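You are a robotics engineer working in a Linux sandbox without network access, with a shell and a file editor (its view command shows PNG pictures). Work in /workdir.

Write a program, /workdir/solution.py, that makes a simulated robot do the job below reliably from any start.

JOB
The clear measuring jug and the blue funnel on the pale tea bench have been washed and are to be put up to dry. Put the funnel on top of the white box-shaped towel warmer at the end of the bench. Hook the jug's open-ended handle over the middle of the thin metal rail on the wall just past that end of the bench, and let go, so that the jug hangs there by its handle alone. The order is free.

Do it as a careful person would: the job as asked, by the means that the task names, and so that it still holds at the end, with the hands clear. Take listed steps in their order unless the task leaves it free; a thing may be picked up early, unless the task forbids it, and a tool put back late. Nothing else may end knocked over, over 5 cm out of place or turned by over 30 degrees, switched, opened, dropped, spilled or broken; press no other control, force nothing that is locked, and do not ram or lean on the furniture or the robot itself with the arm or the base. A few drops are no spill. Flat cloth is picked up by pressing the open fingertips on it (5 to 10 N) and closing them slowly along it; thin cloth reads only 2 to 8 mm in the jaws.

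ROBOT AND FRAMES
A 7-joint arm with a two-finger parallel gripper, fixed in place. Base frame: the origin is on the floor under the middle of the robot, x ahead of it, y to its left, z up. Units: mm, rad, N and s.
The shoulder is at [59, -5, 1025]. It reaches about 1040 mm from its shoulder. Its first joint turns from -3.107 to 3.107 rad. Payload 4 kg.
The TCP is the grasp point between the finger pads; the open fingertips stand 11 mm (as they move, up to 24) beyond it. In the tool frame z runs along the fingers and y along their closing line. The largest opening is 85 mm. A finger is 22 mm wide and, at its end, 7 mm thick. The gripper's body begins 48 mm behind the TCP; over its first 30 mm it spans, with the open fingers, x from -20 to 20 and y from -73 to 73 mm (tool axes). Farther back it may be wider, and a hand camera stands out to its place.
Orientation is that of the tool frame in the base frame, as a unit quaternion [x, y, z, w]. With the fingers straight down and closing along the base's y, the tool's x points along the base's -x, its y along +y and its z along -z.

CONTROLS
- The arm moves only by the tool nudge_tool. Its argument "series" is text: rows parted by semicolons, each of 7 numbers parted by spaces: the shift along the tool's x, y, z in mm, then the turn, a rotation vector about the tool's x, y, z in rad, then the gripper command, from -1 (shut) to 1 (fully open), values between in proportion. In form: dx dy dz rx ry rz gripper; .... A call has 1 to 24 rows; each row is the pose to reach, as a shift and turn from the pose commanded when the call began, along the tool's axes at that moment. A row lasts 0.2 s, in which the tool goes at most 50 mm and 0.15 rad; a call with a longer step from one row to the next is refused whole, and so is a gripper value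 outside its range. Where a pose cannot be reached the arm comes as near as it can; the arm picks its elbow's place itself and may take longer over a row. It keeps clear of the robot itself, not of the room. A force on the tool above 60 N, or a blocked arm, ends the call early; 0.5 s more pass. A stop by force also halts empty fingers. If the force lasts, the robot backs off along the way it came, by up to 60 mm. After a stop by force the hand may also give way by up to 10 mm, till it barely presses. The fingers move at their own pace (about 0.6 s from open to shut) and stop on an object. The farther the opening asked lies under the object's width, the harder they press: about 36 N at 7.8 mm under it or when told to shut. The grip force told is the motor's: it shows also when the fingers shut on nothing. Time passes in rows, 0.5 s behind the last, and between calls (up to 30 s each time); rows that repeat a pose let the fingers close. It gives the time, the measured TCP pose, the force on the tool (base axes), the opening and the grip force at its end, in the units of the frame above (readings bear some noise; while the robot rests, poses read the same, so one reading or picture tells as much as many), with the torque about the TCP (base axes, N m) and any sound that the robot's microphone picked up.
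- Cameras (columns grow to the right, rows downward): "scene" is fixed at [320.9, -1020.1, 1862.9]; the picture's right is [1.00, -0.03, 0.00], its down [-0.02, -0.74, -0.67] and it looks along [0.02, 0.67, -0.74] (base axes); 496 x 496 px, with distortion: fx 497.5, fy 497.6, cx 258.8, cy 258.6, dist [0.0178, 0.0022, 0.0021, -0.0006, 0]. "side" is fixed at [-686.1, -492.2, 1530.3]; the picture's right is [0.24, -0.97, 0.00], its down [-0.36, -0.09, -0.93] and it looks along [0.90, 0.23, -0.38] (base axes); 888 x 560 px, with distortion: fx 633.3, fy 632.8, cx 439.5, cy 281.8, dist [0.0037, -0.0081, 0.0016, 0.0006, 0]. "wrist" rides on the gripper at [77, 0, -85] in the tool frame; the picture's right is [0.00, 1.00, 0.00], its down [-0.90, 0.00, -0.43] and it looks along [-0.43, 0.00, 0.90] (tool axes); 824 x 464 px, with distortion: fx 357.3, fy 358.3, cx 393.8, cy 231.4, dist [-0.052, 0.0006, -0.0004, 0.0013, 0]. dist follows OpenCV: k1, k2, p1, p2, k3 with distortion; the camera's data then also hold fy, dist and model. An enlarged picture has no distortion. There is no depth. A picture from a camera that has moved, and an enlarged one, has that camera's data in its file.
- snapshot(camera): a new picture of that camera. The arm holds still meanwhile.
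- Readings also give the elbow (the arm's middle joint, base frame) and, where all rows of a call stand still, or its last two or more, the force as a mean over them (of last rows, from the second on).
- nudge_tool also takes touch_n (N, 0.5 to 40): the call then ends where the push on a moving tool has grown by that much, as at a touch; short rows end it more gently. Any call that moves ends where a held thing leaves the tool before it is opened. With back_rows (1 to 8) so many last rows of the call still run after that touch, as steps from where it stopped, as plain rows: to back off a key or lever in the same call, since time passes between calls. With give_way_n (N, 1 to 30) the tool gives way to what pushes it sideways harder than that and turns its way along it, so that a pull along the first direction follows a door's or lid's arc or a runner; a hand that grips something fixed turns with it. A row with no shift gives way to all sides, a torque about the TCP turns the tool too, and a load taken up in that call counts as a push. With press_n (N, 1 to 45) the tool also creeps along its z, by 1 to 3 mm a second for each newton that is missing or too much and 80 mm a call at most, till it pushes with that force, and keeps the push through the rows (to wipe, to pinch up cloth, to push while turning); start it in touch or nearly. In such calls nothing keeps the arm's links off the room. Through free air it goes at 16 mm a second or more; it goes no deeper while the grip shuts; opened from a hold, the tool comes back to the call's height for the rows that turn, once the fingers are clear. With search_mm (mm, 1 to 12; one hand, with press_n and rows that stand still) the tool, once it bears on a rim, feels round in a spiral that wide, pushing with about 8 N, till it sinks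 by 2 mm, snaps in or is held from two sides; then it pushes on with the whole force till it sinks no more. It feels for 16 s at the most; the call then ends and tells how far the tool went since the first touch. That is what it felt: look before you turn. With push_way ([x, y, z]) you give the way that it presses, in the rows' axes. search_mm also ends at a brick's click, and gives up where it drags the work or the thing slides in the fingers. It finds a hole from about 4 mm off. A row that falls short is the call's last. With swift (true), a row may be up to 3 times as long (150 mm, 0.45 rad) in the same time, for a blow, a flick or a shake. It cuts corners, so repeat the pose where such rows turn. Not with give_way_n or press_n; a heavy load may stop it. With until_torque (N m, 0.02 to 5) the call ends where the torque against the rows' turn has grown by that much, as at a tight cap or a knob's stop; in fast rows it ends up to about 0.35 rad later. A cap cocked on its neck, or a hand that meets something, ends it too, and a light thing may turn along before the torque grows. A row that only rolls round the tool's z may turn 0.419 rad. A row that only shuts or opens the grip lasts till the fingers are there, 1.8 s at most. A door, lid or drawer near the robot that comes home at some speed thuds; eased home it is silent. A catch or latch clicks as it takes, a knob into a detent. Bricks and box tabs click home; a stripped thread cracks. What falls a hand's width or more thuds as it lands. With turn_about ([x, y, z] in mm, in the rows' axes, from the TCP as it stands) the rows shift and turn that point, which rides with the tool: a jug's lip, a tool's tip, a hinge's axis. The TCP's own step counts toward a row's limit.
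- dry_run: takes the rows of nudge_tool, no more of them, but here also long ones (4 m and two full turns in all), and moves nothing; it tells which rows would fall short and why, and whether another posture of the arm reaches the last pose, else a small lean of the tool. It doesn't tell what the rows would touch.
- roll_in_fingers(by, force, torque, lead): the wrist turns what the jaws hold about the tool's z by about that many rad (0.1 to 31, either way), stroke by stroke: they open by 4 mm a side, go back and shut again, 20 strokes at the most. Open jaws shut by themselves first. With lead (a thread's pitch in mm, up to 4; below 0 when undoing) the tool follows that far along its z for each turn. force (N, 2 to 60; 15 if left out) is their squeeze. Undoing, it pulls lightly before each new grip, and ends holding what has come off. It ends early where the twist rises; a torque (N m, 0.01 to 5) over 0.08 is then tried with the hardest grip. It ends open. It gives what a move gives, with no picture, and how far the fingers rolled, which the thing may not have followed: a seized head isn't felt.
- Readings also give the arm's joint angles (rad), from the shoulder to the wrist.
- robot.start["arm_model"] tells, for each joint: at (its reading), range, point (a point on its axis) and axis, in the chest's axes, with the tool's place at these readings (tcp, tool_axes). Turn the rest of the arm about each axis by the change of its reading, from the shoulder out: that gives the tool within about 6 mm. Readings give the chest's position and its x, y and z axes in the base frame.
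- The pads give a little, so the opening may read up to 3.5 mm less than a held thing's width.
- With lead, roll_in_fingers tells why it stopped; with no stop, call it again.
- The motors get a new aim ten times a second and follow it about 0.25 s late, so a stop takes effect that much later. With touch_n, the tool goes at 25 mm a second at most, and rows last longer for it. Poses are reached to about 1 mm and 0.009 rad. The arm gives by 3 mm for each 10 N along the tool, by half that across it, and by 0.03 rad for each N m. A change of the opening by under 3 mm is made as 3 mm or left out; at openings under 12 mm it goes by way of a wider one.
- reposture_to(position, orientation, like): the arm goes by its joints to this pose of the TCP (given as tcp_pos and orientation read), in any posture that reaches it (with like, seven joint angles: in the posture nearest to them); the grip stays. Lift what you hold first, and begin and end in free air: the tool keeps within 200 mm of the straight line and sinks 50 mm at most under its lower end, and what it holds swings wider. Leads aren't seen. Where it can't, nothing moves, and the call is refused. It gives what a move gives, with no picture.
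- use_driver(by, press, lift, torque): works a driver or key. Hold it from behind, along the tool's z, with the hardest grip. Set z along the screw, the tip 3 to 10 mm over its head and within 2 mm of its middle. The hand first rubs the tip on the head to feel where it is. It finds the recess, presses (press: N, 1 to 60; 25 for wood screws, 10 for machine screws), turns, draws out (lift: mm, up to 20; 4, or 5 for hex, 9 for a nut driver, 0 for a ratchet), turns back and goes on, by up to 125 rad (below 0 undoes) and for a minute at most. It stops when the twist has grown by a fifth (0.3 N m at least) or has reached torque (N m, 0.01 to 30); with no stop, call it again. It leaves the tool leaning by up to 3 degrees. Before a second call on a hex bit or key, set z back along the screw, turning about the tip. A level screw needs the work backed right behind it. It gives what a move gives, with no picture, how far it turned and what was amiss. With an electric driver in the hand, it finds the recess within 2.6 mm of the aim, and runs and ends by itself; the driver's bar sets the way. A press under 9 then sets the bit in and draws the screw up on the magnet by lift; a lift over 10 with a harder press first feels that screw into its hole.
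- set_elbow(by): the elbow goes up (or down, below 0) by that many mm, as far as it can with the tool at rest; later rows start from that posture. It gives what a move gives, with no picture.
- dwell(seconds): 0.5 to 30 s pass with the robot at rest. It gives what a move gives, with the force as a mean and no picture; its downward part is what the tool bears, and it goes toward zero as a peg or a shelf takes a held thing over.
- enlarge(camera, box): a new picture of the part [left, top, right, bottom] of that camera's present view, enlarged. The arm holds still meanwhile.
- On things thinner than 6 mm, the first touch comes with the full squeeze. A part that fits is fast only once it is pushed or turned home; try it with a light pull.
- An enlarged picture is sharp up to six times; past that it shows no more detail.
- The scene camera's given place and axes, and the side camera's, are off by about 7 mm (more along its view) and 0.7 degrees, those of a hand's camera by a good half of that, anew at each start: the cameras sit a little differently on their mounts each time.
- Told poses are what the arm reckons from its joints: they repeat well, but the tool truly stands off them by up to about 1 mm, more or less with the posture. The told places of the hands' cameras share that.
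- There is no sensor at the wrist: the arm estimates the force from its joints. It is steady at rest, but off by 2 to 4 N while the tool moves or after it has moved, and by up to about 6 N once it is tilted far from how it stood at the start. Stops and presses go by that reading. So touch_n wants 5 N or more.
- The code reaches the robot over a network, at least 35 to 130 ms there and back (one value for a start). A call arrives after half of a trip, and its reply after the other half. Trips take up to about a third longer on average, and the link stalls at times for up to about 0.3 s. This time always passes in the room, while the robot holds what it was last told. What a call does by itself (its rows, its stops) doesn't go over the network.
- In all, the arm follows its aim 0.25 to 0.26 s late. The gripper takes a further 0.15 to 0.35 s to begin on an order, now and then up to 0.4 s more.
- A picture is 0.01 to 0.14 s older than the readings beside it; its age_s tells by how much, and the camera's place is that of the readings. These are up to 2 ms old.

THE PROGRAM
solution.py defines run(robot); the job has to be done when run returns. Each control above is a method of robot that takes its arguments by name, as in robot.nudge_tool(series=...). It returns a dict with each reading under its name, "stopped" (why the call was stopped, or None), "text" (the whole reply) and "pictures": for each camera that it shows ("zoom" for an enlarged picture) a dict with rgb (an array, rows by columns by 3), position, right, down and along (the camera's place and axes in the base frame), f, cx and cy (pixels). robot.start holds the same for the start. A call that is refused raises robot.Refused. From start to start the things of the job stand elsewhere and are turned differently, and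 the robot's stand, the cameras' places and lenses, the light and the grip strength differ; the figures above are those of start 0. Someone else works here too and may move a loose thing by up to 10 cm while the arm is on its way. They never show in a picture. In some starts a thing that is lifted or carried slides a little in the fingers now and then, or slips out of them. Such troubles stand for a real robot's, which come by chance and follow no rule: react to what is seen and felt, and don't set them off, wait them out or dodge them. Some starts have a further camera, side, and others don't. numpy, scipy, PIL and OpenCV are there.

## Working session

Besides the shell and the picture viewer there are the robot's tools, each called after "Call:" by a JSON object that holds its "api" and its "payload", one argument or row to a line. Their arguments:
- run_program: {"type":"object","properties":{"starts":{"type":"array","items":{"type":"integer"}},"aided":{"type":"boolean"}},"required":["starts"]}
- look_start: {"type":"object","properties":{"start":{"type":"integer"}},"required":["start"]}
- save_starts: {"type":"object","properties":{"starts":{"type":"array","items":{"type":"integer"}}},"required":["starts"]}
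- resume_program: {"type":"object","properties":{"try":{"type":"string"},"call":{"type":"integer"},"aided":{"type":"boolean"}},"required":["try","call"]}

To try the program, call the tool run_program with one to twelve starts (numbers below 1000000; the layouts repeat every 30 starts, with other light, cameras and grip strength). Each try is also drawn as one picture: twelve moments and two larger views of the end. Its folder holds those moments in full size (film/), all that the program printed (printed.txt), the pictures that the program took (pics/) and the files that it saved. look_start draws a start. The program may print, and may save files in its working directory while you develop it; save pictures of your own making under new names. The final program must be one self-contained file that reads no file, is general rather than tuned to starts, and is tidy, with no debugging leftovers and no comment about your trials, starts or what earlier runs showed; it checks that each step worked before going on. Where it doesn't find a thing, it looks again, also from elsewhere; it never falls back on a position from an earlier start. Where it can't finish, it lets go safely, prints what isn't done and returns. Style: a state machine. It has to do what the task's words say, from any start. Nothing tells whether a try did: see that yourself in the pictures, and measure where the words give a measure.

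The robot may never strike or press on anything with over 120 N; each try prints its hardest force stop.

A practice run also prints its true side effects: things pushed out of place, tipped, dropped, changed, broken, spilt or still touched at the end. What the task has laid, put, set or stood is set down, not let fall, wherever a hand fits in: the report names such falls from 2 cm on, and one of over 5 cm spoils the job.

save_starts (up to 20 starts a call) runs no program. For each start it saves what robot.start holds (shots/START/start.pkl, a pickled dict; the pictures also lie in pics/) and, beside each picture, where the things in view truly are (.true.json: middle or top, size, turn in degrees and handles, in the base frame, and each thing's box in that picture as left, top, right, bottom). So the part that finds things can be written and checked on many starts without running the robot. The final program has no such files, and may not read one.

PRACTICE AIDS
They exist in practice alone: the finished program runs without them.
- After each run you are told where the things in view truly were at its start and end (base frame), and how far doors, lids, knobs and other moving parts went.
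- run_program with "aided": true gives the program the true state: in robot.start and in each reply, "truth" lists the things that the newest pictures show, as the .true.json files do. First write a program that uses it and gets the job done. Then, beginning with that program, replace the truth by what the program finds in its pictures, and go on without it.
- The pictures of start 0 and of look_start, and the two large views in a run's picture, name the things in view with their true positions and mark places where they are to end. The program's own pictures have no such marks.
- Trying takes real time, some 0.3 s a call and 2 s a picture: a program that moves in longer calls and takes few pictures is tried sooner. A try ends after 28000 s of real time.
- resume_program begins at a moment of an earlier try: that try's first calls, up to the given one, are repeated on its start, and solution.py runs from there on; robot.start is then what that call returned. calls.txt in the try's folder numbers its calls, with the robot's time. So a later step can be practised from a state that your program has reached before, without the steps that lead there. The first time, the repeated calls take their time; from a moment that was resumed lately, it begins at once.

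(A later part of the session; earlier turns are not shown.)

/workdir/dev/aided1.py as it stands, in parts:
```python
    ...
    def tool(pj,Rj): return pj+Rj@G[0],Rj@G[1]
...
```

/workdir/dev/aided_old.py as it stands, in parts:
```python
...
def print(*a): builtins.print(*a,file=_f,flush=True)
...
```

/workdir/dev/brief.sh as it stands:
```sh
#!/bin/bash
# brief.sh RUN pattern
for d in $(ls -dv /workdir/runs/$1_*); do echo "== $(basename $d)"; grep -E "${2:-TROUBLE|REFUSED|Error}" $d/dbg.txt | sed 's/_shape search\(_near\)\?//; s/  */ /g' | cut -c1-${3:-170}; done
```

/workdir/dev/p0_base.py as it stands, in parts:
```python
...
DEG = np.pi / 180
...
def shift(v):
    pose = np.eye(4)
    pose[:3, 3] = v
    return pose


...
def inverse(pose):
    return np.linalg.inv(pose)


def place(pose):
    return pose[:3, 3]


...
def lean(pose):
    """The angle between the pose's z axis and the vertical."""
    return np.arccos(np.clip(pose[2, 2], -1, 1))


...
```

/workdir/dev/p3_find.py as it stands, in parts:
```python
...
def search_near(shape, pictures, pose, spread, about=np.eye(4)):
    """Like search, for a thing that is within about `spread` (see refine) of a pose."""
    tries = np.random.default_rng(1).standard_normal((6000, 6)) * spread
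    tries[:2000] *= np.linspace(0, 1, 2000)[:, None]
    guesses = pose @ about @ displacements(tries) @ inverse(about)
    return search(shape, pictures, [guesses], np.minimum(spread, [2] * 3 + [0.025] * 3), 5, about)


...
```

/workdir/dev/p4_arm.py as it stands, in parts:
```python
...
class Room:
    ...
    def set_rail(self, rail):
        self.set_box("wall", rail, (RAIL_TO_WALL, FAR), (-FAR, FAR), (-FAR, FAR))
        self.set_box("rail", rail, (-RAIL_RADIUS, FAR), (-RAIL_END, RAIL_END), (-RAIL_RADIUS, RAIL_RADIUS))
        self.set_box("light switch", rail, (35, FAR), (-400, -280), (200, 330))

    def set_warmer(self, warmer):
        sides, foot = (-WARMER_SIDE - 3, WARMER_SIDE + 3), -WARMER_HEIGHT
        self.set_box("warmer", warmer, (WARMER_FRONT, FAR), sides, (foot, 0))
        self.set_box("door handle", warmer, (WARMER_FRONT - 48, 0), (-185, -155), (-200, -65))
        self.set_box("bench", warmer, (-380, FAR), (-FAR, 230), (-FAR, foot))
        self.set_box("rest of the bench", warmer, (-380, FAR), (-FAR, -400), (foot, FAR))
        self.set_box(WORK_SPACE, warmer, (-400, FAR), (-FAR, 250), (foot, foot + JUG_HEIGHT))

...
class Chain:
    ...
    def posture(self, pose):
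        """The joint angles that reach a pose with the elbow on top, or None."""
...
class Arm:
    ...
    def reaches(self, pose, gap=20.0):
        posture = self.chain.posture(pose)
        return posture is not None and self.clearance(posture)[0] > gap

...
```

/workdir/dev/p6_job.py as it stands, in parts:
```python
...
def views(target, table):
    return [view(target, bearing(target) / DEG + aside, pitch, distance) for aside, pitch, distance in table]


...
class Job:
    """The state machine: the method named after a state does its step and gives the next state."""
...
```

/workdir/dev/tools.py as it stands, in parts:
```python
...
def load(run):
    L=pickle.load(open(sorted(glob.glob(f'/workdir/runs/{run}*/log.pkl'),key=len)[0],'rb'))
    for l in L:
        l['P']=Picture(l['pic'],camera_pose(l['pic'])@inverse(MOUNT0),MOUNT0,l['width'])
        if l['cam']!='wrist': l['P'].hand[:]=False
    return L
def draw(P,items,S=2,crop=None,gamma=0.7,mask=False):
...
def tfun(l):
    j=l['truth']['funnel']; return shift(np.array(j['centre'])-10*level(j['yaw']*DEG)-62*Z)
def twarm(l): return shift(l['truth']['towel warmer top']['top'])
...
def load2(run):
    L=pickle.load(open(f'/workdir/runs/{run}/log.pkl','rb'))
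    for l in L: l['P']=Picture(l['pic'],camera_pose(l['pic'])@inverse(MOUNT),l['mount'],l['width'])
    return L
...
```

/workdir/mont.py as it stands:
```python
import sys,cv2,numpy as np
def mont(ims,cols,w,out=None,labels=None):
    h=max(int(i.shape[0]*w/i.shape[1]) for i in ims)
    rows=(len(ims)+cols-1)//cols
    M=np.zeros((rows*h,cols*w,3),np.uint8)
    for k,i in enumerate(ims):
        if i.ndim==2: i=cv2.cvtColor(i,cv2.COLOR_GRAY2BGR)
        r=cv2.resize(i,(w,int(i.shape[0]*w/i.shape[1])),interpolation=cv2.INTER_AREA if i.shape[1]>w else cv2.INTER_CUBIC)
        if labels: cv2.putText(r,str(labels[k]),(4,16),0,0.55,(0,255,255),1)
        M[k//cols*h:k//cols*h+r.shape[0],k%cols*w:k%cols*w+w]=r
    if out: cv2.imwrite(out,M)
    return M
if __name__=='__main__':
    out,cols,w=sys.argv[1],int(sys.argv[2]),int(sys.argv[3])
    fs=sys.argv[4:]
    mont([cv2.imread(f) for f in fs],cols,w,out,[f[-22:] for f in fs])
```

```bash
cd /workdir/runs && for s in 6 8; do echo == $s; grep -n -B12 -A1 "REFUSED" 012_start$s/dbg.txt | head -18 | cut -c1-420; done; echo; grep -n -B14 -A40 "held thing left" 012_start4/dbg.txt | cut -c1-260 | head -80
```

```text
== 6
107-  FIT approach funnel_shape search_near 0.37 [ 274.8 -779.2  804.6] yaw 0.3 lean 0.0 in tool [-81.8   1.1  52.8] centre err [-2.  -1.9 -5.1] 0.7s
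108-    nudge 163.1 [269.9, -773.1, 906.1] [-1.4, 0.9, 0.06, 1.48, 0.98, -0.44, -0.78] w 45.2 F [-0.1, 0.3, 2.2]  
109-STATE grip 163.1
110-    nudge 164.8 [269.5, -773.2, 905.8] [-1.4, 0.9, 0.05, 1.48, 0.99, -0.43, -0.78] w 17.5 F [-0.9, 0.6, 2.0]  
111-    PIC 26 ('jug', [650.0, 100.0, 997.0], -1.0, 38) ('nel', [276.0, -773.0, 863.0], 65.0, 0)
112-  FUNNEL in tool [-35.7  -5.3  24.2] tilt 0 w 17.5 [800.0, 925.0]
113-STATE lift 164.8
114-    nudge 166.0 [269.6, -773.5, 917.3] [-1.41, 0.88, 0.04, 1.47, 1.03, -0.41, -0.82] w 17.5 F [0.5, 0.8, 1.6]  
115-    nudge 168.6 [183.1, -722.4, 1027.2] [-1.6, 0.6, -0.0, 1.6, 1.5, -0.47, -1.19] w 17.5 F [0.5, 0.4, -0.1]  
116-    PIC 27 ('jug', [650.0, 100.0, 997.0], -1.0, 38) ('nel', [190.0, -722.0, 984.0], 65.0, 0)
117-  FUNNEL in tool [-35.8  -6.   24.4] tilt 0 w 17.5 [921.0, 1047.0]
118-STATE carry_to_warmer 168.6
119:   REFUSED reposture_to it found no way there; nothing moved {'position': [284.3604726799902, -755.5267265501102, 1252.6626770801122], 'like': [-1.296455880935557, 0.44967386964527034, -0.0011946249724504936, 1.3761114701471233, 0.9267487918508387, -0.03699770897465422, -0.643382165515462], 'orientation': [0.6903728273406408, -0.3723754115988146, 0.4452263692649669, 0.4318511227465302]}
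120-TROUBLE carry_to_warmer a move was refused: it found no way there; nothing moved
121-STATE recover 168.6
122-STATE carry_to_warmer 168.6
123:   REFUSED reposture_to it found no way there; nothing moved {'position': [284.3604726799902, -755.5267265501102, 1252.6626770801122], 'like': [-1.296455880935557, 0.44967386964527034, -0.0011946249724504936, 1.3761114701471233, 0.9267487918508387, -0.03699770897465422, -0.643382165515462], 'orientation': [0.6903728273406408, -0.3723754115988146, 0.4452263692649669, 0.4318511227465302]}
124-TROUBLE carry_to_warmer a move was refused: it found no way there; nothing moved
== 8
133-  FIT approach funnel_shape search_near 0.37 [ 184.6 -603.1  802. ] yaw -0.0 lean 0.0 in tool [-85.8   0.1  59.6] centre err [-0.8 -1.1 -2.5] 0.6s
134-    nudge 178.2 [181.3, -596.1, 901.8] [-1.42, 0.65, 0.09, 2.2, 0.38, -0.79, -0.18] w 45.2 F [2.1, 0.8, 0.4]  
135-STATE grip 178.2
136-    nudge 180.0 [181.2, -596.2, 901.8] [-1.42, 0.65, 0.09, 2.2, 0.37, -0.79, -0.18] w 18.0 F [3.4, 1.2, 0.3]  
137-    PIC 33 ('jug', [550.0, 201.0, 997.0], 2.0, 38) ('nel', [174.0, -602.0, 863.0], 167.0, 0)
138-  FUNNEL in tool [-32.2   9.1  22.2] tilt 0 w 18.0 [800.0, 925.0]
139-STATE lift 180.0
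140-    nudge 181.2 [181.9, -596.1, 914.5] [-1.42, 0.62, 0.09, 2.2, 0.38, -0.75, -0.19] w 18.0 F [4.3, 1.5, -1.7]  
141-    nudge 183.8 [95.1, -545.6, 1024.1] [-1.78, 0.26, -0.02, 2.23, 0.98, -0.55, -0.61] w 18.0 F [3.0, 1.3, -1.4]  
142-    PIC 34 ('jug', [550.0, 201.0, 997.0], 2.0, 38) ('nel', [87.0, -551.0, 985.0], 167.0, 0)
143-  FUNNEL in tool [-32.9   9.9  21.7] tilt 0 w 18.0 [922.0, 1047.0]
144-STATE carry_to_warmer 183.8
145:   REFUSED reposture_to it found no way there; nothing moved {'position': [226.41490000949398, -589.8881029298054, 1320.1081139677015], 'like': [-1.2822358318211597, 0.008096880940257928, -0.0073837809571444795, 1.6987303637406885, 0.33096502368993347, 0.1422836578904519, -0.1255695762487416], 'orientation': [0.6769528315529392, -0.4186279059356783, 0.435104563846218, 0.42091514435163707]}
146-TROUBLE carry_to_warmer a move was refused: it found no way there; nothing moved
147-STATE recover 183.8
148-STATE carry_to_warmer 183.8
149:   REFUSED reposture_to it found no way there; nothing moved {'position': [226.41490000949398, -589.8881029298054, 1320.1081139677015], 'like': [-1.2822358318211597, 0.008096880940257928, -0.0073837809571444795, 1.6987303637406885, 0.33096502368993347, 0.1422836578904519, -0.1255695762487416], 'orientation': [0.6769528315529392, -0.4186279059356783, 0.435104563846218, 0.42091514435163707]}
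150-TROUBLE carry_to_warmer a move was refused: it found no way there; nothing moved

132-    nudge 219.3 [173.6, -660.7, 904.4] [-1.45, 0.71, 0.1, 1.99, 0.48, -0.66, -0.3] w 45.2 F [2.9, 0.7, -1.2]  
133-    PIC 31 ('jug', [550.0, 149.0, 997.0], -3.0, 39) ('nel', [186.0, -672.0, 862.0], -17.0, 0)
134-  FIT approach funnel_shape search_near 0.41 [ 176.6 -669.   800.2] yaw 0.0 lean 0.0 in tool [-86.1  -0.5  59.7] centre err [-0.1 -0.1 -0.7] 0.6s
135-    nudge 220.7 [173.9, -662.0, 900.2] [-1.44, 0.72, 0.1, 1.98, 0.48, -0.65, -0.3] w 45.2 F [0.7, 0.7, 0.1]  
136-STATE grip 220.7
137-    nudge 222.4 [174.0, -662.0, 900.4] [-1.44, 0.72, 0.1, 1.99, 0.48, -0.65, -0.3] w 17.6 F [0.7, 0.8, -0.3]  
138-    PIC 32 ('jug', [550.0, 149.0, 997.0], -3.0, 39) ('nel', [185.0, -672.0, 863.0], -17.0, 0)
139-  FUNNEL in tool [-25.4  -7.1  30.4] tilt 0 w 17.6 [800.0, 925.0]
140-STATE lift 222.4
141-    nudge 223.6 [173.7, -661.8, 912.7] [-1.45, 0.69, 0.09, 1.98, 0.5, -0.62, -0.31] w 17.6 F [2.8, 1.7, -3.2]  
142-    nudge 226.2 [122.9, -575.0, 1022.2] [-1.68, 0.31, -0.03, 2.16, 0.86, -0.48, -0.57] w 14.8 F [1.7, -1.2, -0.8]  
143-    PIC 33 ('jug', [550.0, 149.0, 997.0], -3.0, 39) ('nel', [139.0, -598.0, 952.0], -19.0, 1)
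144-  FUNNEL in tool [-46.9  -7.6  58.7] tilt 1 w 14.8 [888.0, 1015.0]
145-STATE carry_to_warmer 226.2
146:    repos 229.9 [217.0, -632.2, 1281.9] [-1.42, 0.12, -0.11, 1.65, 0.29, 0.13, -0.11] w 0.0 F [2.3, 1.5, -0.4] the held thing left the tool; the commanded pose is now the measured o dq 0.13
147:TROUBLE carry_to_warmer the held thing left the tool; the commanded pose is now the measured one
148-STATE recover 229.9
149-    nudge 231.7 [214.9, -632.2, 1281.2] [-1.42, 0.12, -0.11, 1.66, 0.29, 0.12, -0.11] w 45.2 F [2.3, -0.6, 0.0]  
150-    nudge 234.2 [205.2, -553.9, 1358.9] [-1.47, -0.08, -0.16, 1.61, 0.08, 0.36, 0.08] w 45.2 F [1.3, -0.6, -1.5]  
151-STATE locate 234.2
152-    nudge 235.9 [205.2, -553.9, 1358.9] [-1.47, -0.08, -0.16, 1.61, 0.08, 0.36, 0.08] w 85.1 F [1.3, -0.5, -1.7]  
153-    repos 239.0 [149.6, -395.0, 1245.8] [-1.21, -0.19, 0.0, 1.57, 0.21, 1.17, -0.35] w 85.1 F [2.4, -0.2, 0.8]  dq 0.01
154-    PIC 34 ('jug', [550.0, 149.0, 997.0], -3.0, 39) ('nel', [175.0, -535.0, 862.0], 167.0, 0)
155-    repos 245.3 [57.6, -372.5, 1150.6] [-2.11, -0.16, 0.08, 1.99, -0.85, 1.18, 1.56] w 85.1 F [1.7, -0.2, 0.0]  dq 0.09
156-    PIC 35 ('jug', [550.0, 149.0, 997.0], -3.0, 39) ('nel', [175.0, -535.0, 862.0], 167.0, 0)
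157-  FIT locate funnel_shape search 0.61/0.68 [ 185.5 -538.3  800.5] yaw 0.0 lean 0.0 in tool [-116.    -0.7  390.9] centre err [-0.7  1.1 -1. ] 0.9s
158-    repos 248.1 [114.6, -465.1, 1024.5] [-1.87, 0.19, 0.04, 2.09, -1.16, 0.82, 1.94] w 85.1 F [2.9, 1.2, 0.1]  dq 0.04
159-    PIC 36 ('jug', [550.0, 149.0, 997.0], -3.0, 39) ('nel', [175.0, -535.0, 862.0], 167.0, 0)
160-    repos 251.9 [156.4, -453.5, 1031.3] [-1.5, 0.01, -0.03, 2.21, -0.71, 0.24, 0.87] w 85.1 F [-0.4, 1.8, -1.3]  dq 0.03
161-    PIC 37 ('jug', [550.0, 149.0, 997.0], -3.0, 39) ('nel', [175.0, -535.0, 862.0], 167.0, 0)
162-  FIT locate funnel_shape search_near 0.66/0.60 [ 185.4 -537.5  802.1] yaw 0.0 lean 0.0 in tool [-92.6  -0.6 227.9] centre err [-0.6  0.3 -2.6] 1.2s
163-STATE approach 251.9
164-    nudge 254.9 [156.2, -453.4, 1031.1] [-1.5, 0.01, -0.03, 2.21, -0.71, 0.24, 0.87] w 45.2 F [-0.4, 1.8, -1.3]  
165-    repos 258.9 [48.2, -505.1, 1030.7] [-1.63, 0.1, -0.01, 2.31, 0.2, -0.23, 0.15] w 45.2 F [1.7, 1.4, -1.9]  dq 0.02
166-    repos 262.2 [145.5, -467.9, 1011.7] [-1.79, 0.2, -0.02, 2.41, 1.09, -0.71, -0.55] w 45.2 F [1.9, -0.8, -1.7]  dq 0.02
167-    nudge 265.3 [161.1, -497.5, 961.8] [-1.66, 0.39, 0.05, 2.41, 0.84, -0.81, -0.3] w 45.2 F [2.0, 0.2, -1.0]  
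168-    PIC 38 ('jug', [550.0, 149.0, 997.0], -3.0, 39) ('nel', [175.0, -535.0, 862.0], 167.0, 0)
169-  FIT approach funnel_shape search_near 0.51 [ 186.1 -538.9  798.1] yaw 0.0 lean 0.0 in tool [-117.    -1.8  123.4] centre err [-1.3  1.7  1.4] 0.7s
170-    nudge 269.7 [183.1, -532.3, 897.8] [-1.56, 0.64, 0.07, 2.34, 0.65, -0.94, -0.15] w 45.2 F [0.8, 2.0, 0.4]  
171-    PIC 39 ('jug', [550.0, 149.0, 997.0], -3.0, 39) ('nel', [175.0, -535.0, 862.0], 167.0, 0)
172-  FIT approach funnel_shape search_near 0.38 [ 184.8 -537.   802.1] yaw 0.0 lean 0.0 in tool [-80.9   1.   52.2] centre err [-0.  -0.3 -2.6] 0.5s
173-    nudge 271.0 [181.3, -530.1, 903.2] [-1.56, 0.62, 0.07, 2.35, 0.65, -0.93, -0.16] w 45.2 F [1.3, -0.7, -3.3]  
174-STATE grip 271.0
175-    nudge 272.8 [180.8, -530.3, 903.2] [-1.56, 0.62, 0.07, 2.35, 0.65, -0.93, -0.16] w 17.3 F [2.4, 1.7, -1.2]  
176-    PIC 40 ('jug', [550.0, 149.0, 997.0], -3.0, 39) ('nel', [175.0, -535.0, 863.0], 167.0, 0)
177-  FUNNEL in tool [-34.3   7.1  21.2] tilt 0 w 17.3 [800.0, 925.0]
178-STATE lift 272.8
179-    nudge 273.9 [180.9, -530.1, 915.7] [-1.57, 0.58, 0.06, 2.35, 0.67, -0.89, -0.19] w 17.3 F [2.6, 0.0, -2.4]  
180-    nudge 276.7 [81.3, -530.8, 1025.6] [-1.89, 0.3, 0.06, 2.18, 1.38, -0.76, -0.78] w 17.3 F [2.1, 1.5, -1.3]  
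181-    PIC 41 ('jug', [550.0, 149.0, 997.0], -3.0, 39) ('nel', [75.0, -536.0, 985.0], 167.0, 0)
182-  FUNNEL in tool [-34.7   7.8  21.4] tilt 0 w 17.3 [922.0, 1048.0]
183-STATE carry_to_warmer 276.7
184-    repos 278.9 [90.0, -642.9, 1195.5] [-1.6, 0.19, 0.07, 1.89, 0.95, -0.35, -0.5] w 17.3 F [1.1, 0.4, -1.7]  dq 0.03
185-    repos 280.9 [178.6, -639.1, 1348.4] [-1.43, 0.08, -0.06, 1.61, 0.59, 0.07, -0.3] w 17.3 F [3.1, 1.3, -1.3]  dq 0.13
186-    repos 283.2 [439.1, -552.0, 1287.8] [-0.98, 0.21, -0.01, 1.35, -0.01, 0.54, 0.01] w 17.3 F [1.6, 0.3, -0.1]  dq 0.01
187-STATE set_down 283.2
```

```bash
cd /workdir/dev && ./brief.sh 012 "FIT find_warmer" 200; for s in 4 13; do echo == $s; grep -E "PIC|FIT|TROUBLE" ../runs/012_start$s/dbg.txt | sed -n 8,34p | cut -c1-200; done
```

```text
== 012_start4
 FIT find_warmer warmer 0.57/0.27 [ 443. -558.3 1137.1] yaw 0.0 lean 0.0 in tool [ 84.6 -283.6 177.1] err [ 1. 1.7 -2.9] 2.0s
== 012_start6
 FIT find_warmer warmer 0.39/0.27 [ 544.2 -607. 1134.8] yaw 0.3 lean 0.0 in tool [ 145.1 -367.2 209.2] err [ 2.2 3. -5.2] 2.6s
== 012_start8
 FIT find_warmer warmer 0.62/0.21 [ 443.2 -510. 1141.6] yaw 0.0 lean 0.0 in tool [ 47.1 -282.9 155.6] err [1.2 0. 1.6] 2.4s
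 FIT find_warmer warmer 0.20/0.58 [ 443.8 -509.5 1140.8] yaw -0.1 lean 0.0 in tool [-62. 147.3 257.5] err [1.8 0.5 0.8] 1.6s
 FIT find_warmer warmer 0.63/0.24 [ 442.5 -510. 1141.3] yaw -0.0 lean 0.0 in tool [ 48.8 -281.6 156.3] err [ 0.5 -0. 1.3] 1.8s
== 012_start10
 FIT find_warmer warmer 0.61/0.24 [ 492.7 -559.5 1138.6] yaw 0.1 lean 0.0 in tool [ 94.4 -330.9 180.6] err [ 0.7 0.5 -1.4] 2.2s
== 012_start11
 FIT find_warmer warmer 0.56/0.27 [ 443.9 -610.2 1141.7] yaw 0.1 lean 0.0 in tool [ 133.2 -273.1 195.8] err [ 1.9 -0.2 1.7] 2.4s
== 012_start12
 FIT find_warmer warmer 0.38/0.33 [ 493. -560. 1129.2] yaw 0.3 lean 0.0 in tool [ 93. -325.2 189.9] err [ 1. 0. -10.8] 2.5s
== 012_start13
 FIT find_warmer warmer 0.60/0.26 [ 442.1 -558.4 1139.2] yaw -0.1 lean 0.0 in tool [ 87.7 -280. 175.8] err [ 0.1 1.6 -0.8] 1.8s
== 012_start14
 FIT find_warmer warmer 0.43/0.29 [ 542.2 -558.7 1134.3] yaw 0.0 lean 0.0 in tool [ 103.7 -381.6 189.4] err [ 0.2 1.3 -5.7] 2.2s
== 012_start15
 FIT find_warmer warmer 0.63/0.25 [ 441.9 -507.8 1140. ] yaw -0.1 lean 0.0 in tool [ 42.5 -288.6 153.9] err [-0.1 2.2 -0. ] 2.2s
== 012_start16
 FIT find_warmer warmer 0.42/0.33 [ 540.3 -610.3 1136.3] yaw 0.7 lean 0.0 in tool [ 156.8 -371.7 210.5] err [-1.7 -0.3 -3.7] 2.6s
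== 4
  FIT find_rail bar_shape search_near 0.54/0.47 [ 575.2  151.5 1072.8] yaw 0.3 lean 0.0 in tool [-39.8  -0.1 160.9]  0.6s
  FIT find_rail rail_shape search 0.40/0.41 [ 574.2  149.7 1073.2] yaw 0.1 lean 0.0 in tool [-40.3   1.4 159.6] err [ 0.2 -0.3 -0.8] 0.4s
    PIC 4 ('jug', [182.0, -424.0, 872.0], 75.0, 0) ('nel', [186.0, -672.0, 862.0], -17.0, 0)
    PIC 5 ('jug', [182.0, -424.0, 872.0], 75.0, 0) ('nel', [186.0, -672.0, 862.0], -17.0, 0)
  FIT find_warmer warmer_shape search 0.57/0.27 [ 443.  -558.3 1137.1] yaw 0.0 lean 0.0 in tool [  84.6 -283.6  177.1] err [ 1.   1.7 -2.9] 2.0s
    PIC 6 ('jug', [182.0, -424.0, 872.0], 75.0, 0) ('nel', [186.0, -672.0, 862.0], -17.0, 0)
    PIC 7 ('jug', [182.0, -424.0, 872.0], 75.0, 0) ('nel', [186.0, -672.0, 862.0], -17.0, 0)
  FIT locate jug_shape search 0.66/0.43 [ 178.3 -438.6  798.4] yaw 75.4 lean 0.0 in tool [-174.5  -56.   330.4] handle err [ 1.9 -0.6  1.6] 3.3s
  FIT locate funnel_shape search 0.69/0.80 [ 176.8 -668.9  801.5] yaw 0.0 lean 0.0 in tool [-47.6  83.3 462.9] centre err [-0.3 -0.1 -2. ] 0.2s
    PIC 8 ('jug', [182.0, -424.0, 872.0], 75.0, 0) ('nel', [186.0, -672.0, 862.0], -17.0, 0)
    PIC 9 ('jug', [154.0, -508.0, 872.0], 77.0, 0) ('nel', [186.0, -672.0, 862.0], -17.0, 0)
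  FIT locate jug_shape search_near 0.62/0.04 [ 178.1 -438.1  800. ] yaw 74.7 lean 0.0 in tool [-94.5   0.3 225.1] handle err [-86.8   8.3  -0. ] 1.3s
  FIT locate jug_shape search 0.62/0.03 [ 178.1 -438.1  800. ] yaw 74.7 lean 0.0 in tool [-94.5   0.3 225.1] handle err [-86.8   8.3   0. ] 0.4s
    PIC 10 ('jug', [154.0, -508.0, 872.0], 77.0, 0) ('nel', [186.0, -672.0, 862.0], -17.0, 0)
  FIT locate jug_shape search_near 0.07/0.06 [ 176.4 -437.1  797.6] yaw 65.7 lean 0.0 in tool [-96.7   1.3 227.9] handle err [-88.5   7.3   2.4] 0.8s
  FIT locate jug_shape search 0.04/0.16 [ 176.3 -441.6  800.3] yaw -72.4 lean 0.0 in tool [-91.8   3.1 228.8] handle err [-107.3   -0.3   -0.3] 0.3s
    PIC 11 ('jug', [154.0, -508.0, 872.0], 77.0, 0) ('nel', [186.0, -672.0, 862.0], -17.0, 0)
  FIT locate jug_shape search_near 0.06/0.10 [ 178.  -437.4  799.4] yaw 77.4 lean 0.0 in tool [-95.2  -1.3 226.2] handle err [-87.1   7.7   0.6] 1.1s
  FIT locate jug_shape search 0.15/0.08 [ 177.4 -439.3  802.6] yaw -73.2 lean 0.0 in tool [-92.9   0.7 223.9] handle err [-105.4   -2.2   -2.6] 0.5s
TROUBLE locate the jug was not seen
    PIC 12 ('jug', [154.0, -508.0, 872.0], 77.0, 0) ('nel', [186.0, -672.0, 862.0], -17.0, 0)
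    PIC 13 ('jug', [154.0, -508.0, 872.0], 77.0, 0) ('nel', [186.0, -672.0, 862.0], -17.0, 0)
  FIT locate jug_shape search 0.53/0.48 [ 151.1 -522.   799.4] yaw 76.9 lean 0.0 in tool [-140.3   16.9  366.5] handle err [1.4 0.8 0.6] 2.5s
  FIT locate funnel_shape search 0.73/0.78 [ 176.5 -669.2  801.3] yaw 0.0 lean 0.0 in tool [-49.   85.5 462.7] centre err [-0.1  0.1 -1.8] 0.2s
    PIC 14 ('jug', [154.0, -508.0, 872.0], 77.0, 0) ('nel', [186.0, -672.0, 862.0], -17.0, 0)
    PIC 15 ('jug', [154.0, -508.0, 872.0], 77.0, 0) ('nel', [186.0, -672.0, 862.0], -17.0, 0)
  FIT locate jug_shape search_near 0.62/0.51 [ 151.1 -522.3  799.5] yaw 77.1 lean 0.0 in tool [-95.8   0.4 226.7] handle err [1.6 0.5 0.5] 1.3s
== 13
  FIT find_rail bar_shape search_near 0.47/0.43 [ 574.8  149.1 1074. ] yaw 0.2 lean 0.0 in tool [-38.4  -1.  156.1]  0.5s
  FIT find_rail rail_shape search 0.35/0.38 [ 574.1  150.2 1073.9] yaw 0.1 lean 0.0 in tool [-38.7  -2.2 155.8] err [ 0.1  0.2 -0.1] 0.5s
    PIC 4 ('jug', [120.0, -509.0, 872.0], -105.0, 0) ('nel', [149.0, -710.0, 862.0], -85.0, 0)
    PIC 5 ('jug', [120.0, -509.0, 872.0], -105.0, 0) ('nel', [149.0, -710.0, 862.0], -85.0, 0)
  FIT find_warmer warmer_shape search 0.60/0.26 [ 442.1 -558.4 1139.2] yaw -0.1 lean 0.0 in tool [  87.7 -280.   175.8] err [ 0.1  1.6 -0.8] 1.8s
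    PIC 6 ('jug', [120.0, -509.0, 872.0], -105.0, 0) ('nel', [149.0, -710.0, 862.0], -85.0, 0)
    PIC 7 ('jug', [120.0, -509.0, 872.0], -105.0, 0) ('nel', [149.0, -710.0, 862.0], -85.0, 0)
  FIT locate jug_shape search 0.47/0.44 [ 124.7 -497.   797.8] yaw -105.4 lean 0.0 in tool [-164.7   20.4  343.6] handle err [-0.7  0.1  2.2] 3.1s
  FIT locate funnel_shape search 0.68/0.71 [ 148.4 -701.1  799.4] yaw -0.1 lean 0.0 in tool [-42.6 123.5 472.7] centre err [-0.3  1.   0.1] 0.2s
    PIC 8 ('jug', [120.0, -509.0, 872.0], -105.0, 0) ('nel', [149.0, -710.0, 862.0], -85.0, 0)
    PIC 9 ('jug', [177.0, -573.0, 872.0], -104.0, 0) ('nel', [149.0, -710.0, 862.0], -85.0, 0)
  FIT locate jug_shape search_near 0.51/0.01 [ 124.5 -496.4  800.2] yaw -104.9 lean 0.0 in tool [-95.    0.1 224.2] handle err [47.1 71.1 -0.2] 1.5s
  FIT locate jug_shape search 0.51/0.01 [ 124.4 -496.4  799.7] yaw -104.8 lean 0.0 in tool [-95.4   0.1 224.5] handle err [47.2 71.   0.3] 0.4s
    PIC 10 ('jug', [177.0, -573.0, 872.0], -104.0, 0) ('nel', [149.0, -710.0, 862.0], -85.0, 0)
  FIT locate jug_shape search_near 0.07/0.14 [ 105.1 -496.7  799.6] yaw -104.0 lean 0.0 in tool [-96.5  17.6 224.7] handle err [43.2 87.7  0.4] 0.8s
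  FIT locate jug_shape search 0.10/0.14 [ 105.  -498.8  802.8] yaw -103.8 lean 0.0 in tool [-92.9  18.3 223.8] handle err [41.3 86.8 -2.8] 0.4s
    PIC 11 ('jug', [177.0, -573.0, 872.0], -104.0, 0) ('nel', [149.0, -710.0, 862.0], -85.0, 0)
  FIT locate jug_shape search_near 0.08/0.07 [ 133.1 -489.   795.2] yaw -100.3 lean 0.0 in tool [-93.4 -10.8 232.6] handle err [61.2 52.4  4.8] 0.9s
  FIT locate jug_shape search 0.14/0.03 [ 131.6 -492.3  796.6] yaw -84.9 lean 0.0 in tool [-92.3  -7.2 231.7] handle err [66.4 11.2  3.4] 0.5s
TROUBLE locate the jug was not seen
    PIC 12 ('jug', [177.0, -573.0, 872.0], -104.0, 0) ('nel', [149.0, -710.0, 862.0], -85.0, 0)
    PIC 13 ('jug', [177.0, -573.0, 872.0], -104.0, 0) ('nel', [149.0, -710.0, 862.0], -85.0, 0)
  FIT locate jug_shape search 0.35/0.29 [ 180.3 -559.8  800.8] yaw -104.2 lean 0.0 in tool [-106.9   15.   402.9] handle err [ 0.2 -0.3 -0.8] 2.3s
  FIT locate funnel_shape search 0.62/0.66 [ 148.5 -701.   798.7] yaw -0.1 lean 0.0 in tool [-44.7 125.4 472.9] centre err [-0.4  1.   0.8] 0.2s
    PIC 14 ('jug', [177.0, -573.0, 872.0], -104.0, 0) ('nel', [149.0, -710.0, 862.0], -85.0, 0)
  FIT locate jug_shape search 0.33/0.40 [ 182.1 -561.4  798. ] yaw -104.2 lean 0.0 in tool [-129.   -11.4  434.6] handle err [-1.  -2.5  2. ] 2.0s
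  FIT locate funnel_shape search 0.68/0.74 [ 148.4 -699.4  800.1] yaw -0.1 lean 0.0 in tool [-54.6  61.2 531.4] centre err [-0.3 -0.7 -0.6] 0.2s
```

```bash
cd /workdir/dev && cat > t10.py <<'E'
from tools import *
ims=[];names=[]
for run,idx in (('012_start8',(4,5,6)),('012_start12',(4,5)),('012_start6',(4,5,6,7))):
    L=load2(run)
    for i in idx:
        ims.append(draw(L[i]['P'],[(warmer_shape,twarm(L[i]))],1)); names.append(run+' %d'%i)
mont(ims,3,600,'/workdir/pics/m1.png',names)
E
python t10.py
```

```text
(no output)
```

View /workdir/pics/m1.png

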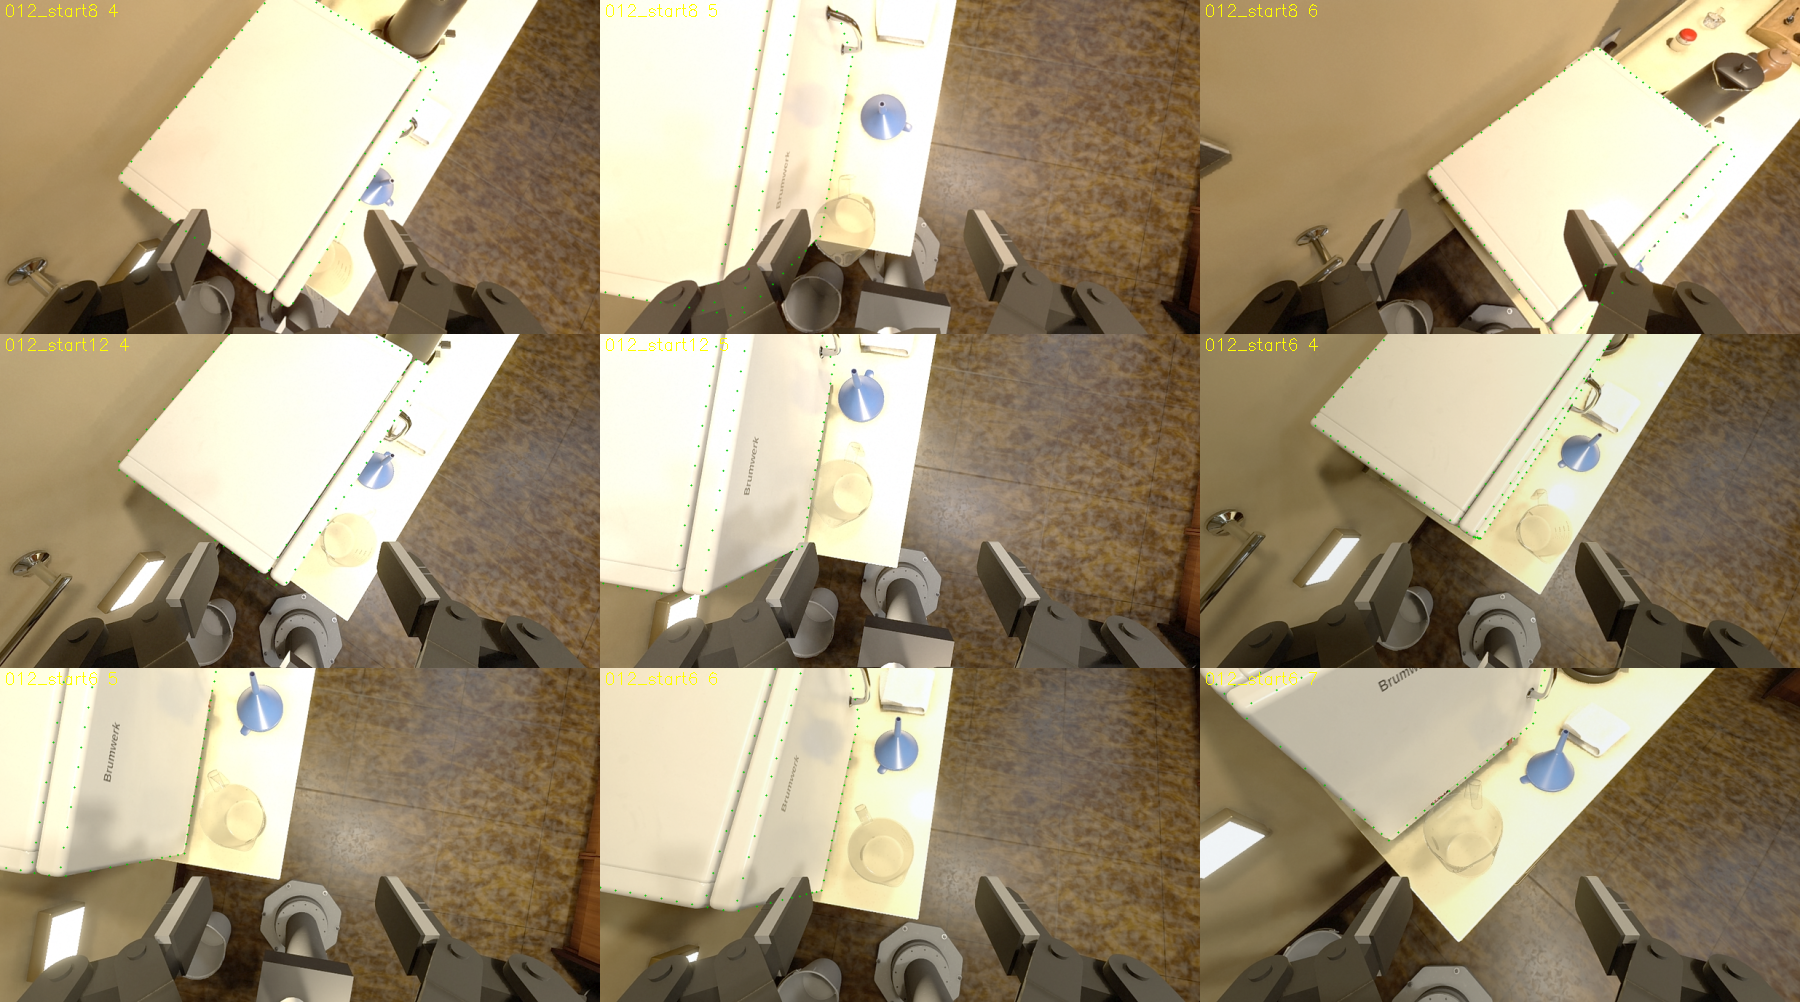

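```bash
cd /workdir/dev && cat t9.py | head -50; cat > t11.py <<'E'
from tools import *
class Fake: pass
R=Fake(); R.start=pickle.load(open('/workdir/shots/0/start.pkl','rb'))
for wx in (442,492,542):
  for wy in (-510,-560,-610):
    J=Job(R); W=shift([wx,wy,1140]); J.room.set_rail(shift([wx+132,wy+710,1074])); J.room.set_warmer(W)
    T=[(-20, 58, 360), (20, 58, 360), (0, 64, 340), (0, 50, 360),(-30,55,380),(30,55,380)]
    print(wx,wy,[(J.arm.reaches(v), None if J.arm.chain.posture(v) is None else J.arm.chain.posture(v)[[1,3,4,5]].round(1).tolist()) for v in views(place(W),T)])
E
python t11.py; python - <<'E'
import json
T=json.load(open('/workdir/shots/4/pics/000_scene.true.json')) if __import__('os').path.exists('/workdir/shots/4/pics/000_scene.true.json') else None
import glob; print(glob.glob('/workdir/shots/4/pics/*'))
if T:
    for t in (T if isinstance(T,list) else T.get('things',T)): print(t)
E
```

```text
from tools import *
from scipy.optimize import differential_evolution
D=[]
for s in(1,2,3,9):
    L=load2('011_start%d'%s)
    idx=[i for i,l in enumerate(L) if any(f[0]=='funnel_shape' for f in l['fits'])][2:]
    D+=[(L[i]['P'],tfun(L[i])) for i in idx]; del L
def mk(p):
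    R,hb,zj,rj,rt,ri=p
    z=np.linspace(5,125,20)[:,None]
    B=lathe(np.repeat(np.interp(z,(hb,zj,125),(R,rj,rt)),32,axis=1),z)
    rims=np.vstack([ring(R,hb,40),ring(ri,125,10)])
    return lambda eye:np.vstack([rims,B.silhouette(eye)])
G=grid([-1.5,0,1.5],[-1.5,0,1.5],[0])
def f(v):
    s=mk(v); return -np.mean([match(s,[P],T@G,0).max() for P,T in D])
print(f([57.5,3,71,8.4,5.8,4.3]))
r=differential_evolution(f,[(56,60),(0,8),(66,78),(7,10),(5,7.5),(3.5,7)],maxiter=25,popsize=8,seed=0,polish=False); print(r.x,r.fun)
442 -510 [(np.True_, [-0.1, 1.5, 0.7, 1.0]), (np.True_, [-0.0, 1.4, -0.9, 1.2]), (np.True_, [-0.1, 1.4, -0.2, 0.9]), (np.False_, [-0.3, 1.9, -0.5, 0.6]), (np.True_, [-0.0, 1.4, 1.0, 1.3]), (np.True_, [0.1, 1.3, -1.0, 1.5])]
442 -560 [(np.True_, [-0.0, 1.4, 0.7, 1.0]), (np.True_, [0.1, 1.3, -0.8, 1.2]), (np.True_, [0.0, 1.3, -0.2, 0.9]), (np.True_, [-0.2, 1.8, -0.4, 0.5]), (np.True_, [0.1, 1.3, 0.9, 1.2]), (np.True_, [0.2, 1.2, -1.0, 1.4])]
442 -610 [(np.True_, [0.1, 1.3, 0.7, 1.0]), (np.True_, [0.2, 1.2, -0.8, 1.1]), (np.True_, [0.1, 1.2, -0.1, 0.9]), (np.True_, [-0.1, 1.7, -0.4, 0.5]), (np.True_, [0.1, 1.2, 0.9, 1.2]), (np.True_, [0.3, 1.1, -1.0, 1.4])]
492 -510 [(np.True_, [-0.0, 1.4, 0.7, 1.0]), (np.True_, [0.0, 1.3, -0.8, 1.2]), (np.True_, [-0.0, 1.3, -0.1, 0.9]), (np.False_, [-0.3, 1.8, -0.4, 0.5]), (np.True_, [0.0, 1.4, 1.0, 1.3]), (np.True_, [0.2, 1.2, -1.0, 1.4])]
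492 -560 [(np.True_, [0.0, 1.4, 0.7, 1.0]), (np.True_, [0.1, 1.3, -0.8, 1.1]), (np.True_, [0.1, 1.2, -0.1, 0.9]), (np.True_, [-0.2, 1.7, -0.4, 0.5]), (np.True_, [0.1, 1.3, 0.9, 1.2]), (np.True_, [0.3, 1.1, -1.0, 1.4])]
492 -610 [(np.True_, [0.1, 1.3, 0.6, 1.0]), (np.True_, [0.2, 1.1, -0.8, 1.1]), (np.True_, [0.2, 1.1, -0.1, 1.0]), (np.True_, [-0.1, 1.7, -0.4, 0.4]), (np.True_, [0.2, 1.2, 0.9, 1.2]), (np.True_, [0.3, 1.0, -1.0, 1.4])]
542 -510 [(np.True_, [0.0, 1.4, 0.7, 1.0]), (np.True_, [0.1, 1.3, -0.8, 1.1]), (np.True_, [0.1, 1.2, -0.1, 0.9]), (np.True_, [-0.2, 1.8, -0.4, 0.5]), (np.True_, [0.1, 1.3, 0.9, 1.2]), (np.True_, [0.2, 1.1, -1.0, 1.4])]
542 -560 [(np.True_, [0.1, 1.3, 0.7, 1.0]), (np.True_, [0.2, 1.2, -0.8, 1.1]), (np.True_, [0.2, 1.1, -0.1, 1.0]), (np.True_, [-0.1, 1.7, -0.4, 0.4]), (np.True_, [0.2, 1.2, 0.9, 1.2]), (np.True_, [0.3, 1.0, -1.0, 1.4])]
542 -610 [(np.True_, [0.2, 1.2, 0.6, 1.0]), (np.True_, [0.3, 1.1, -0.8, 1.1]), (np.True_, [0.3, 1.0, -0.1, 1.0]), (np.True_, [-0.0, 1.6, -0.3, 0.4]), (np.True_, [0.3, 1.1, 0.9, 1.2]), (np.True_, [0.4, 0.9, -0.9, 1.4])]
['/workdir/shots/4/pics/000_wrist.true.json', '/workdir/shots/4/pics/000_scene.png', '/workdir/shots/4/pics/000_side.true.json', '/workdir/shots/4/pics/000_wrist.json', '/workdir/shots/4/pics/000_scene.json', '/workdir/shots/4/pics/000_scene.true.json', '/workdir/shots/4/pics/000_wrist.png', '/workdir/shots/4/pics/000_side.json', '/workdir/shots/4/pics/000_side.png']
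{'name': 'funnel', 'centre': [186.0, -672.0, 862.0], 'size': [135.0, 115.0, 125.0], 'yaw': -17.0, 'tilt': 0, 'foot_top_z': [800.0, 925.0], 'box': [338, 373, 379, 417]}
{'name': 'towel warmer top', 'top': [442.0, -560.0, 1140.0], 'size': [400.0, 255.0], 'yaw': -90.0}
{'name': 'measuring jug', 'centre': [182.0, -424.0, 872.0], 'size': [173.0, 120.0, 145.0], 'yaw': 75.0, 'tilt': 0, 'foot_top_z': [800.0, 945.0], 'handles': [[203.0, -346.0, 880.0]], 'box': [253, 323, 307, 384]}
{'name': 'cloth rail bar', 'top': [574.0, 150.0, 1083.0], 'size': [500.0, 18.0], 'yaw': -90.0}
{'name': 'light switch rocker', 'centre': [626.0, -190.0, 1343.0], 'handles': [[626.0, -190.0, 1323.0]], 'moves': 'turns', 'axis': [0.0, -1.0, 0.0], 'pivot': [627.0, -190.0, 1343.0], 'now': 7.0, 'shut_open': [-7.0, 7.0], 'box': [257, 99, 273, 119]}
```

```bash
cd /workdir/dev && cat > t12.py <<'E'
from tools import *
for s in (4,6,8,10,11,12,13,14,15,16):
    L=load2('012_start%d'%s); held=None
    for i,l in enumerate(L):
        if l['tag']=='approach' and l['fits']:
            held=l['fits'][-1][1] if l['fits'][-1][0]=='funnel_shape' else None; first=True
        elif held is not None and l['tag'] in('grip','lift','set_down','put_back'):
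            P=l['P']
            if first: held=inverse(P.tool)@held; first=False
            pose,sc=search_near(funnel_shape,[P],P.tool@held,(2,2,14,.04,.04,0),shift(96*Z))
            held=inverse(P.tool)@pose
            print(s,i,l['tag'],'%.2f'%sc,'err',place(pose)-place(tfun(l)),'lean %.1f'%(lean(pose)/DEG),l['truth']['funnel']['tilt'],'tcp in thing',place(inverse(held)),l['width'])
    del L
E
python t12.py
```

```text
4 32 grip 0.27 err [ 0.84 -0.83 -0.58] lean 0.6 0 tcp in thing [-2.66  7.04 99.97] 17.6
4 33 lift 0.24 err [-2.45 -4.16 13.94] lean 4.8 1 tcp in thing [ -5.52  13.7  119.78] 14.8
4 40 grip 0.27 err [-0.68  1.4   1.89] lean 0.2 0 tcp in thing [ -3.46   5.76 100.35] 17.3
4 41 lift 0.27 err [-0.81  2.53  4.64] lean 0.0 0 tcp in thing [-2.88  4.61 98.15] 17.3
4 42 set_down 0.26 err [-0.36  1.5   1.48] lean 0.1 0 tcp in thing [ -3.56   5.91 100.51] 17.3
4 43 set_down 0.25 err [  4.08 -10.69   8.76] lean 7.0 0 tcp in thing [-3.88  7.03 94.66] 17.3
6 26 grip 0.29 err [2.96 0.13 0.23] lean 0.2 0 tcp in thing [ -4.88   8.33 104.79] 17.5
6 27 lift 0.29 err [ 2.29 -0.25  0.66] lean 0.3 0 tcp in thing [ -4.83   8.25 104.6 ] 17.5
6 28 put_back 0.30 err [2.65 0.33 1.63] lean 0.3 0 tcp in thing [ -4.72   7.98 104.15] 17.5
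6 29 put_back 0.30 err [3.15 0.21 0.18] lean 0.1 0 tcp in thing [ -4.85   8.26 104.72] 17.5
8 33 grip 0.29 err [ 1.27 -0.2  -1.52] lean 0.3 0 tcp in thing [ -3.03   7.94 102.56] 18.0
8 34 lift 0.29 err [ 2.2  -0.64 -0.97] lean 0.3 0 tcp in thing [ -2.97   7.87 102.32] 18.0
8 35 put_back 0.30 err [ 2.   -0.64 -0.4 ] lean 0.4 0 tcp in thing [ -2.91   7.79 102.07] 18.0
8 36 put_back 0.29 err [ 1.15 -1.07 -1.17] lean 0.3 0 tcp in thing [ -2.93   7.77 102.01] 18.0
10 26 grip 0.29 err [ 0.25 -0.08  1.18] lean 0.2 0 tcp in thing [-2.33  5.82 99.48] 17.9
10 27 lift 0.29 err [-0.22 -1.12  1.81] lean 0.9 0 tcp in thing [-2.    5.21 99.06] 17.6
10 28 set_down 0.24 err [ 2.15 -3.3  -0.83] lean 1.2 1 tcp in thing [ -2.23   6.19 102.58] 17.6
10 29 set_down 0.25 err [ 1.35 -3.01 -2.07] lean 0.6 0 tcp in thing [ -2.47   6.59 102.95] 17.6
11 26 grip 0.34 err [0.24 0.77 1.36] lean 0.3 0 tcp in thing [ -2.72   7.88 100.59] 17.7
11 27 lift 0.32 err [ 1.38 -0.99  0.04] lean 0.7 0 tcp in thing [ -3.06   8.64 102.1 ] 17.7
11 28 set_down 0.28 err [-0.29  0.91  2.07] lean 0.5 0 tcp in thing [ -2.64   7.83 100.19] 17.7
11 29 set_down 0.29 err [-0.13  0.52  1.48] lean 0.3 0 tcp in thing [ -2.88   7.88 100.29] 17.7
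12 26 grip 0.30 err [ 0.68 -2.12 -2.15] lean 0.9 0 tcp in thing [ -8.32   1.42 102.01] 17.8
12 27 lift 0.27 err [ 1.73 -1.43 -0.69] lean 0.8 1 tcp in thing [ -8.07   1.64 101.91] 17.5
12 28 set_down 0.27 err [ 1.16 -1.34 -0.21] lean 0.5 1 tcp in thing [ -7.78   1.42 101.56] 17.5
12 29 set_down 0.27 err [ 3.15 -3.97 -3.21] lean 0.7 1 tcp in thing [ -9.45   1.62 104.74] 17.5
12 30 set_down 0.27 err [ 1.5  -1.16 -2.88] lean 0.5 0 tcp in thing [ -9.01   1.48 103.77] 17.5
13 33 grip 0.24 err [-4.46  1.1  -1.55] lean 2.5 0 tcp in thing [ -2.08   6.87 102.91] 17.2
13 34 lift 0.24 err [-4.29  6.84  2.46] lean 3.5 0 tcp in thing [-1.53  4.4  99.73] 17.2
13 35 set_down 0.22 err [0.1  0.51 1.01] lean 0.3 0 tcp in thing [ -2.67   6.38 101.31] 17.2
13 36 set_down 0.22 err [-3.97  3.71  8.13] lean 0.9 0 tcp in thing [-0.93  3.16 93.31] 17.2
14 26 grip 0.28 err [ 0.42 -1.03  0.53] lean 0.8 0 tcp in thing [-2.23  7.01 99.6 ] 17.5
14 27 lift 0.28 err [ 0.29 -0.05  0.12] lean 0.2 0 tcp in thing [ -2.45   7.09 100.66] 17.5
14 28 set_down 0.24 err [ 1.19 -1.31 -1.87] lean 0.4 0 tcp in thing [ -2.54   7.72 102.16] 17.5
14 29 set_down 0.26 err [ 0.66 -1.46 -1.  ] lean 0.4 0 tcp in thing [ -2.47   7.42 100.97] 17.5
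15 31 grip 0.23 err [-4.52 -0.03  1.27] lean 2.4 0 tcp in thing [-5.59  1.46 99.95] 17.6
15 32 lift 0.22 err [-4.98 -0.56  1.09] lean 2.3 0 tcp in thing [ -5.67   1.6  100.22] 17.6
15 33 set_down 0.20 err [-2.46  5.92 -0.25] lean 2.9 0 tcp in thing [ -6.28   1.08 101.71] 17.6
15 34 set_down 0.21 err [-1.82  6.22 -0.53] lean 2.9 0 tcp in thing [ -6.29   1.07 101.36] 17.6
16 26 grip 0.28 err [ 1.81 -3.34  0.03] lean 1.1 0 tcp in thing [ -3.5    9.44 104.68] 17.6
16 27 lift 0.28 err [ 2.05 -3.43  0.03] lean 1.1 0 tcp in thing [ -3.52   9.5  104.79] 17.6
16 28 set_down 0.25 err [ 2.27 -1.68  0.34] lean 1.2 0 tcp in thing [ -3.57   9.57 105.  ] 17.6
16 29 set_down 0.26 err [ 3.3  -3.08 -0.3 ] lean 1.1 0 tcp in thing [ -3.57  10.19 105.98] 17.6
16 30 set_down 0.26 err [ 2.85 -2.25  0.  ] lean 1.2 0 tcp in thing [ -3.56   9.48 104.7 ] 17.6
```

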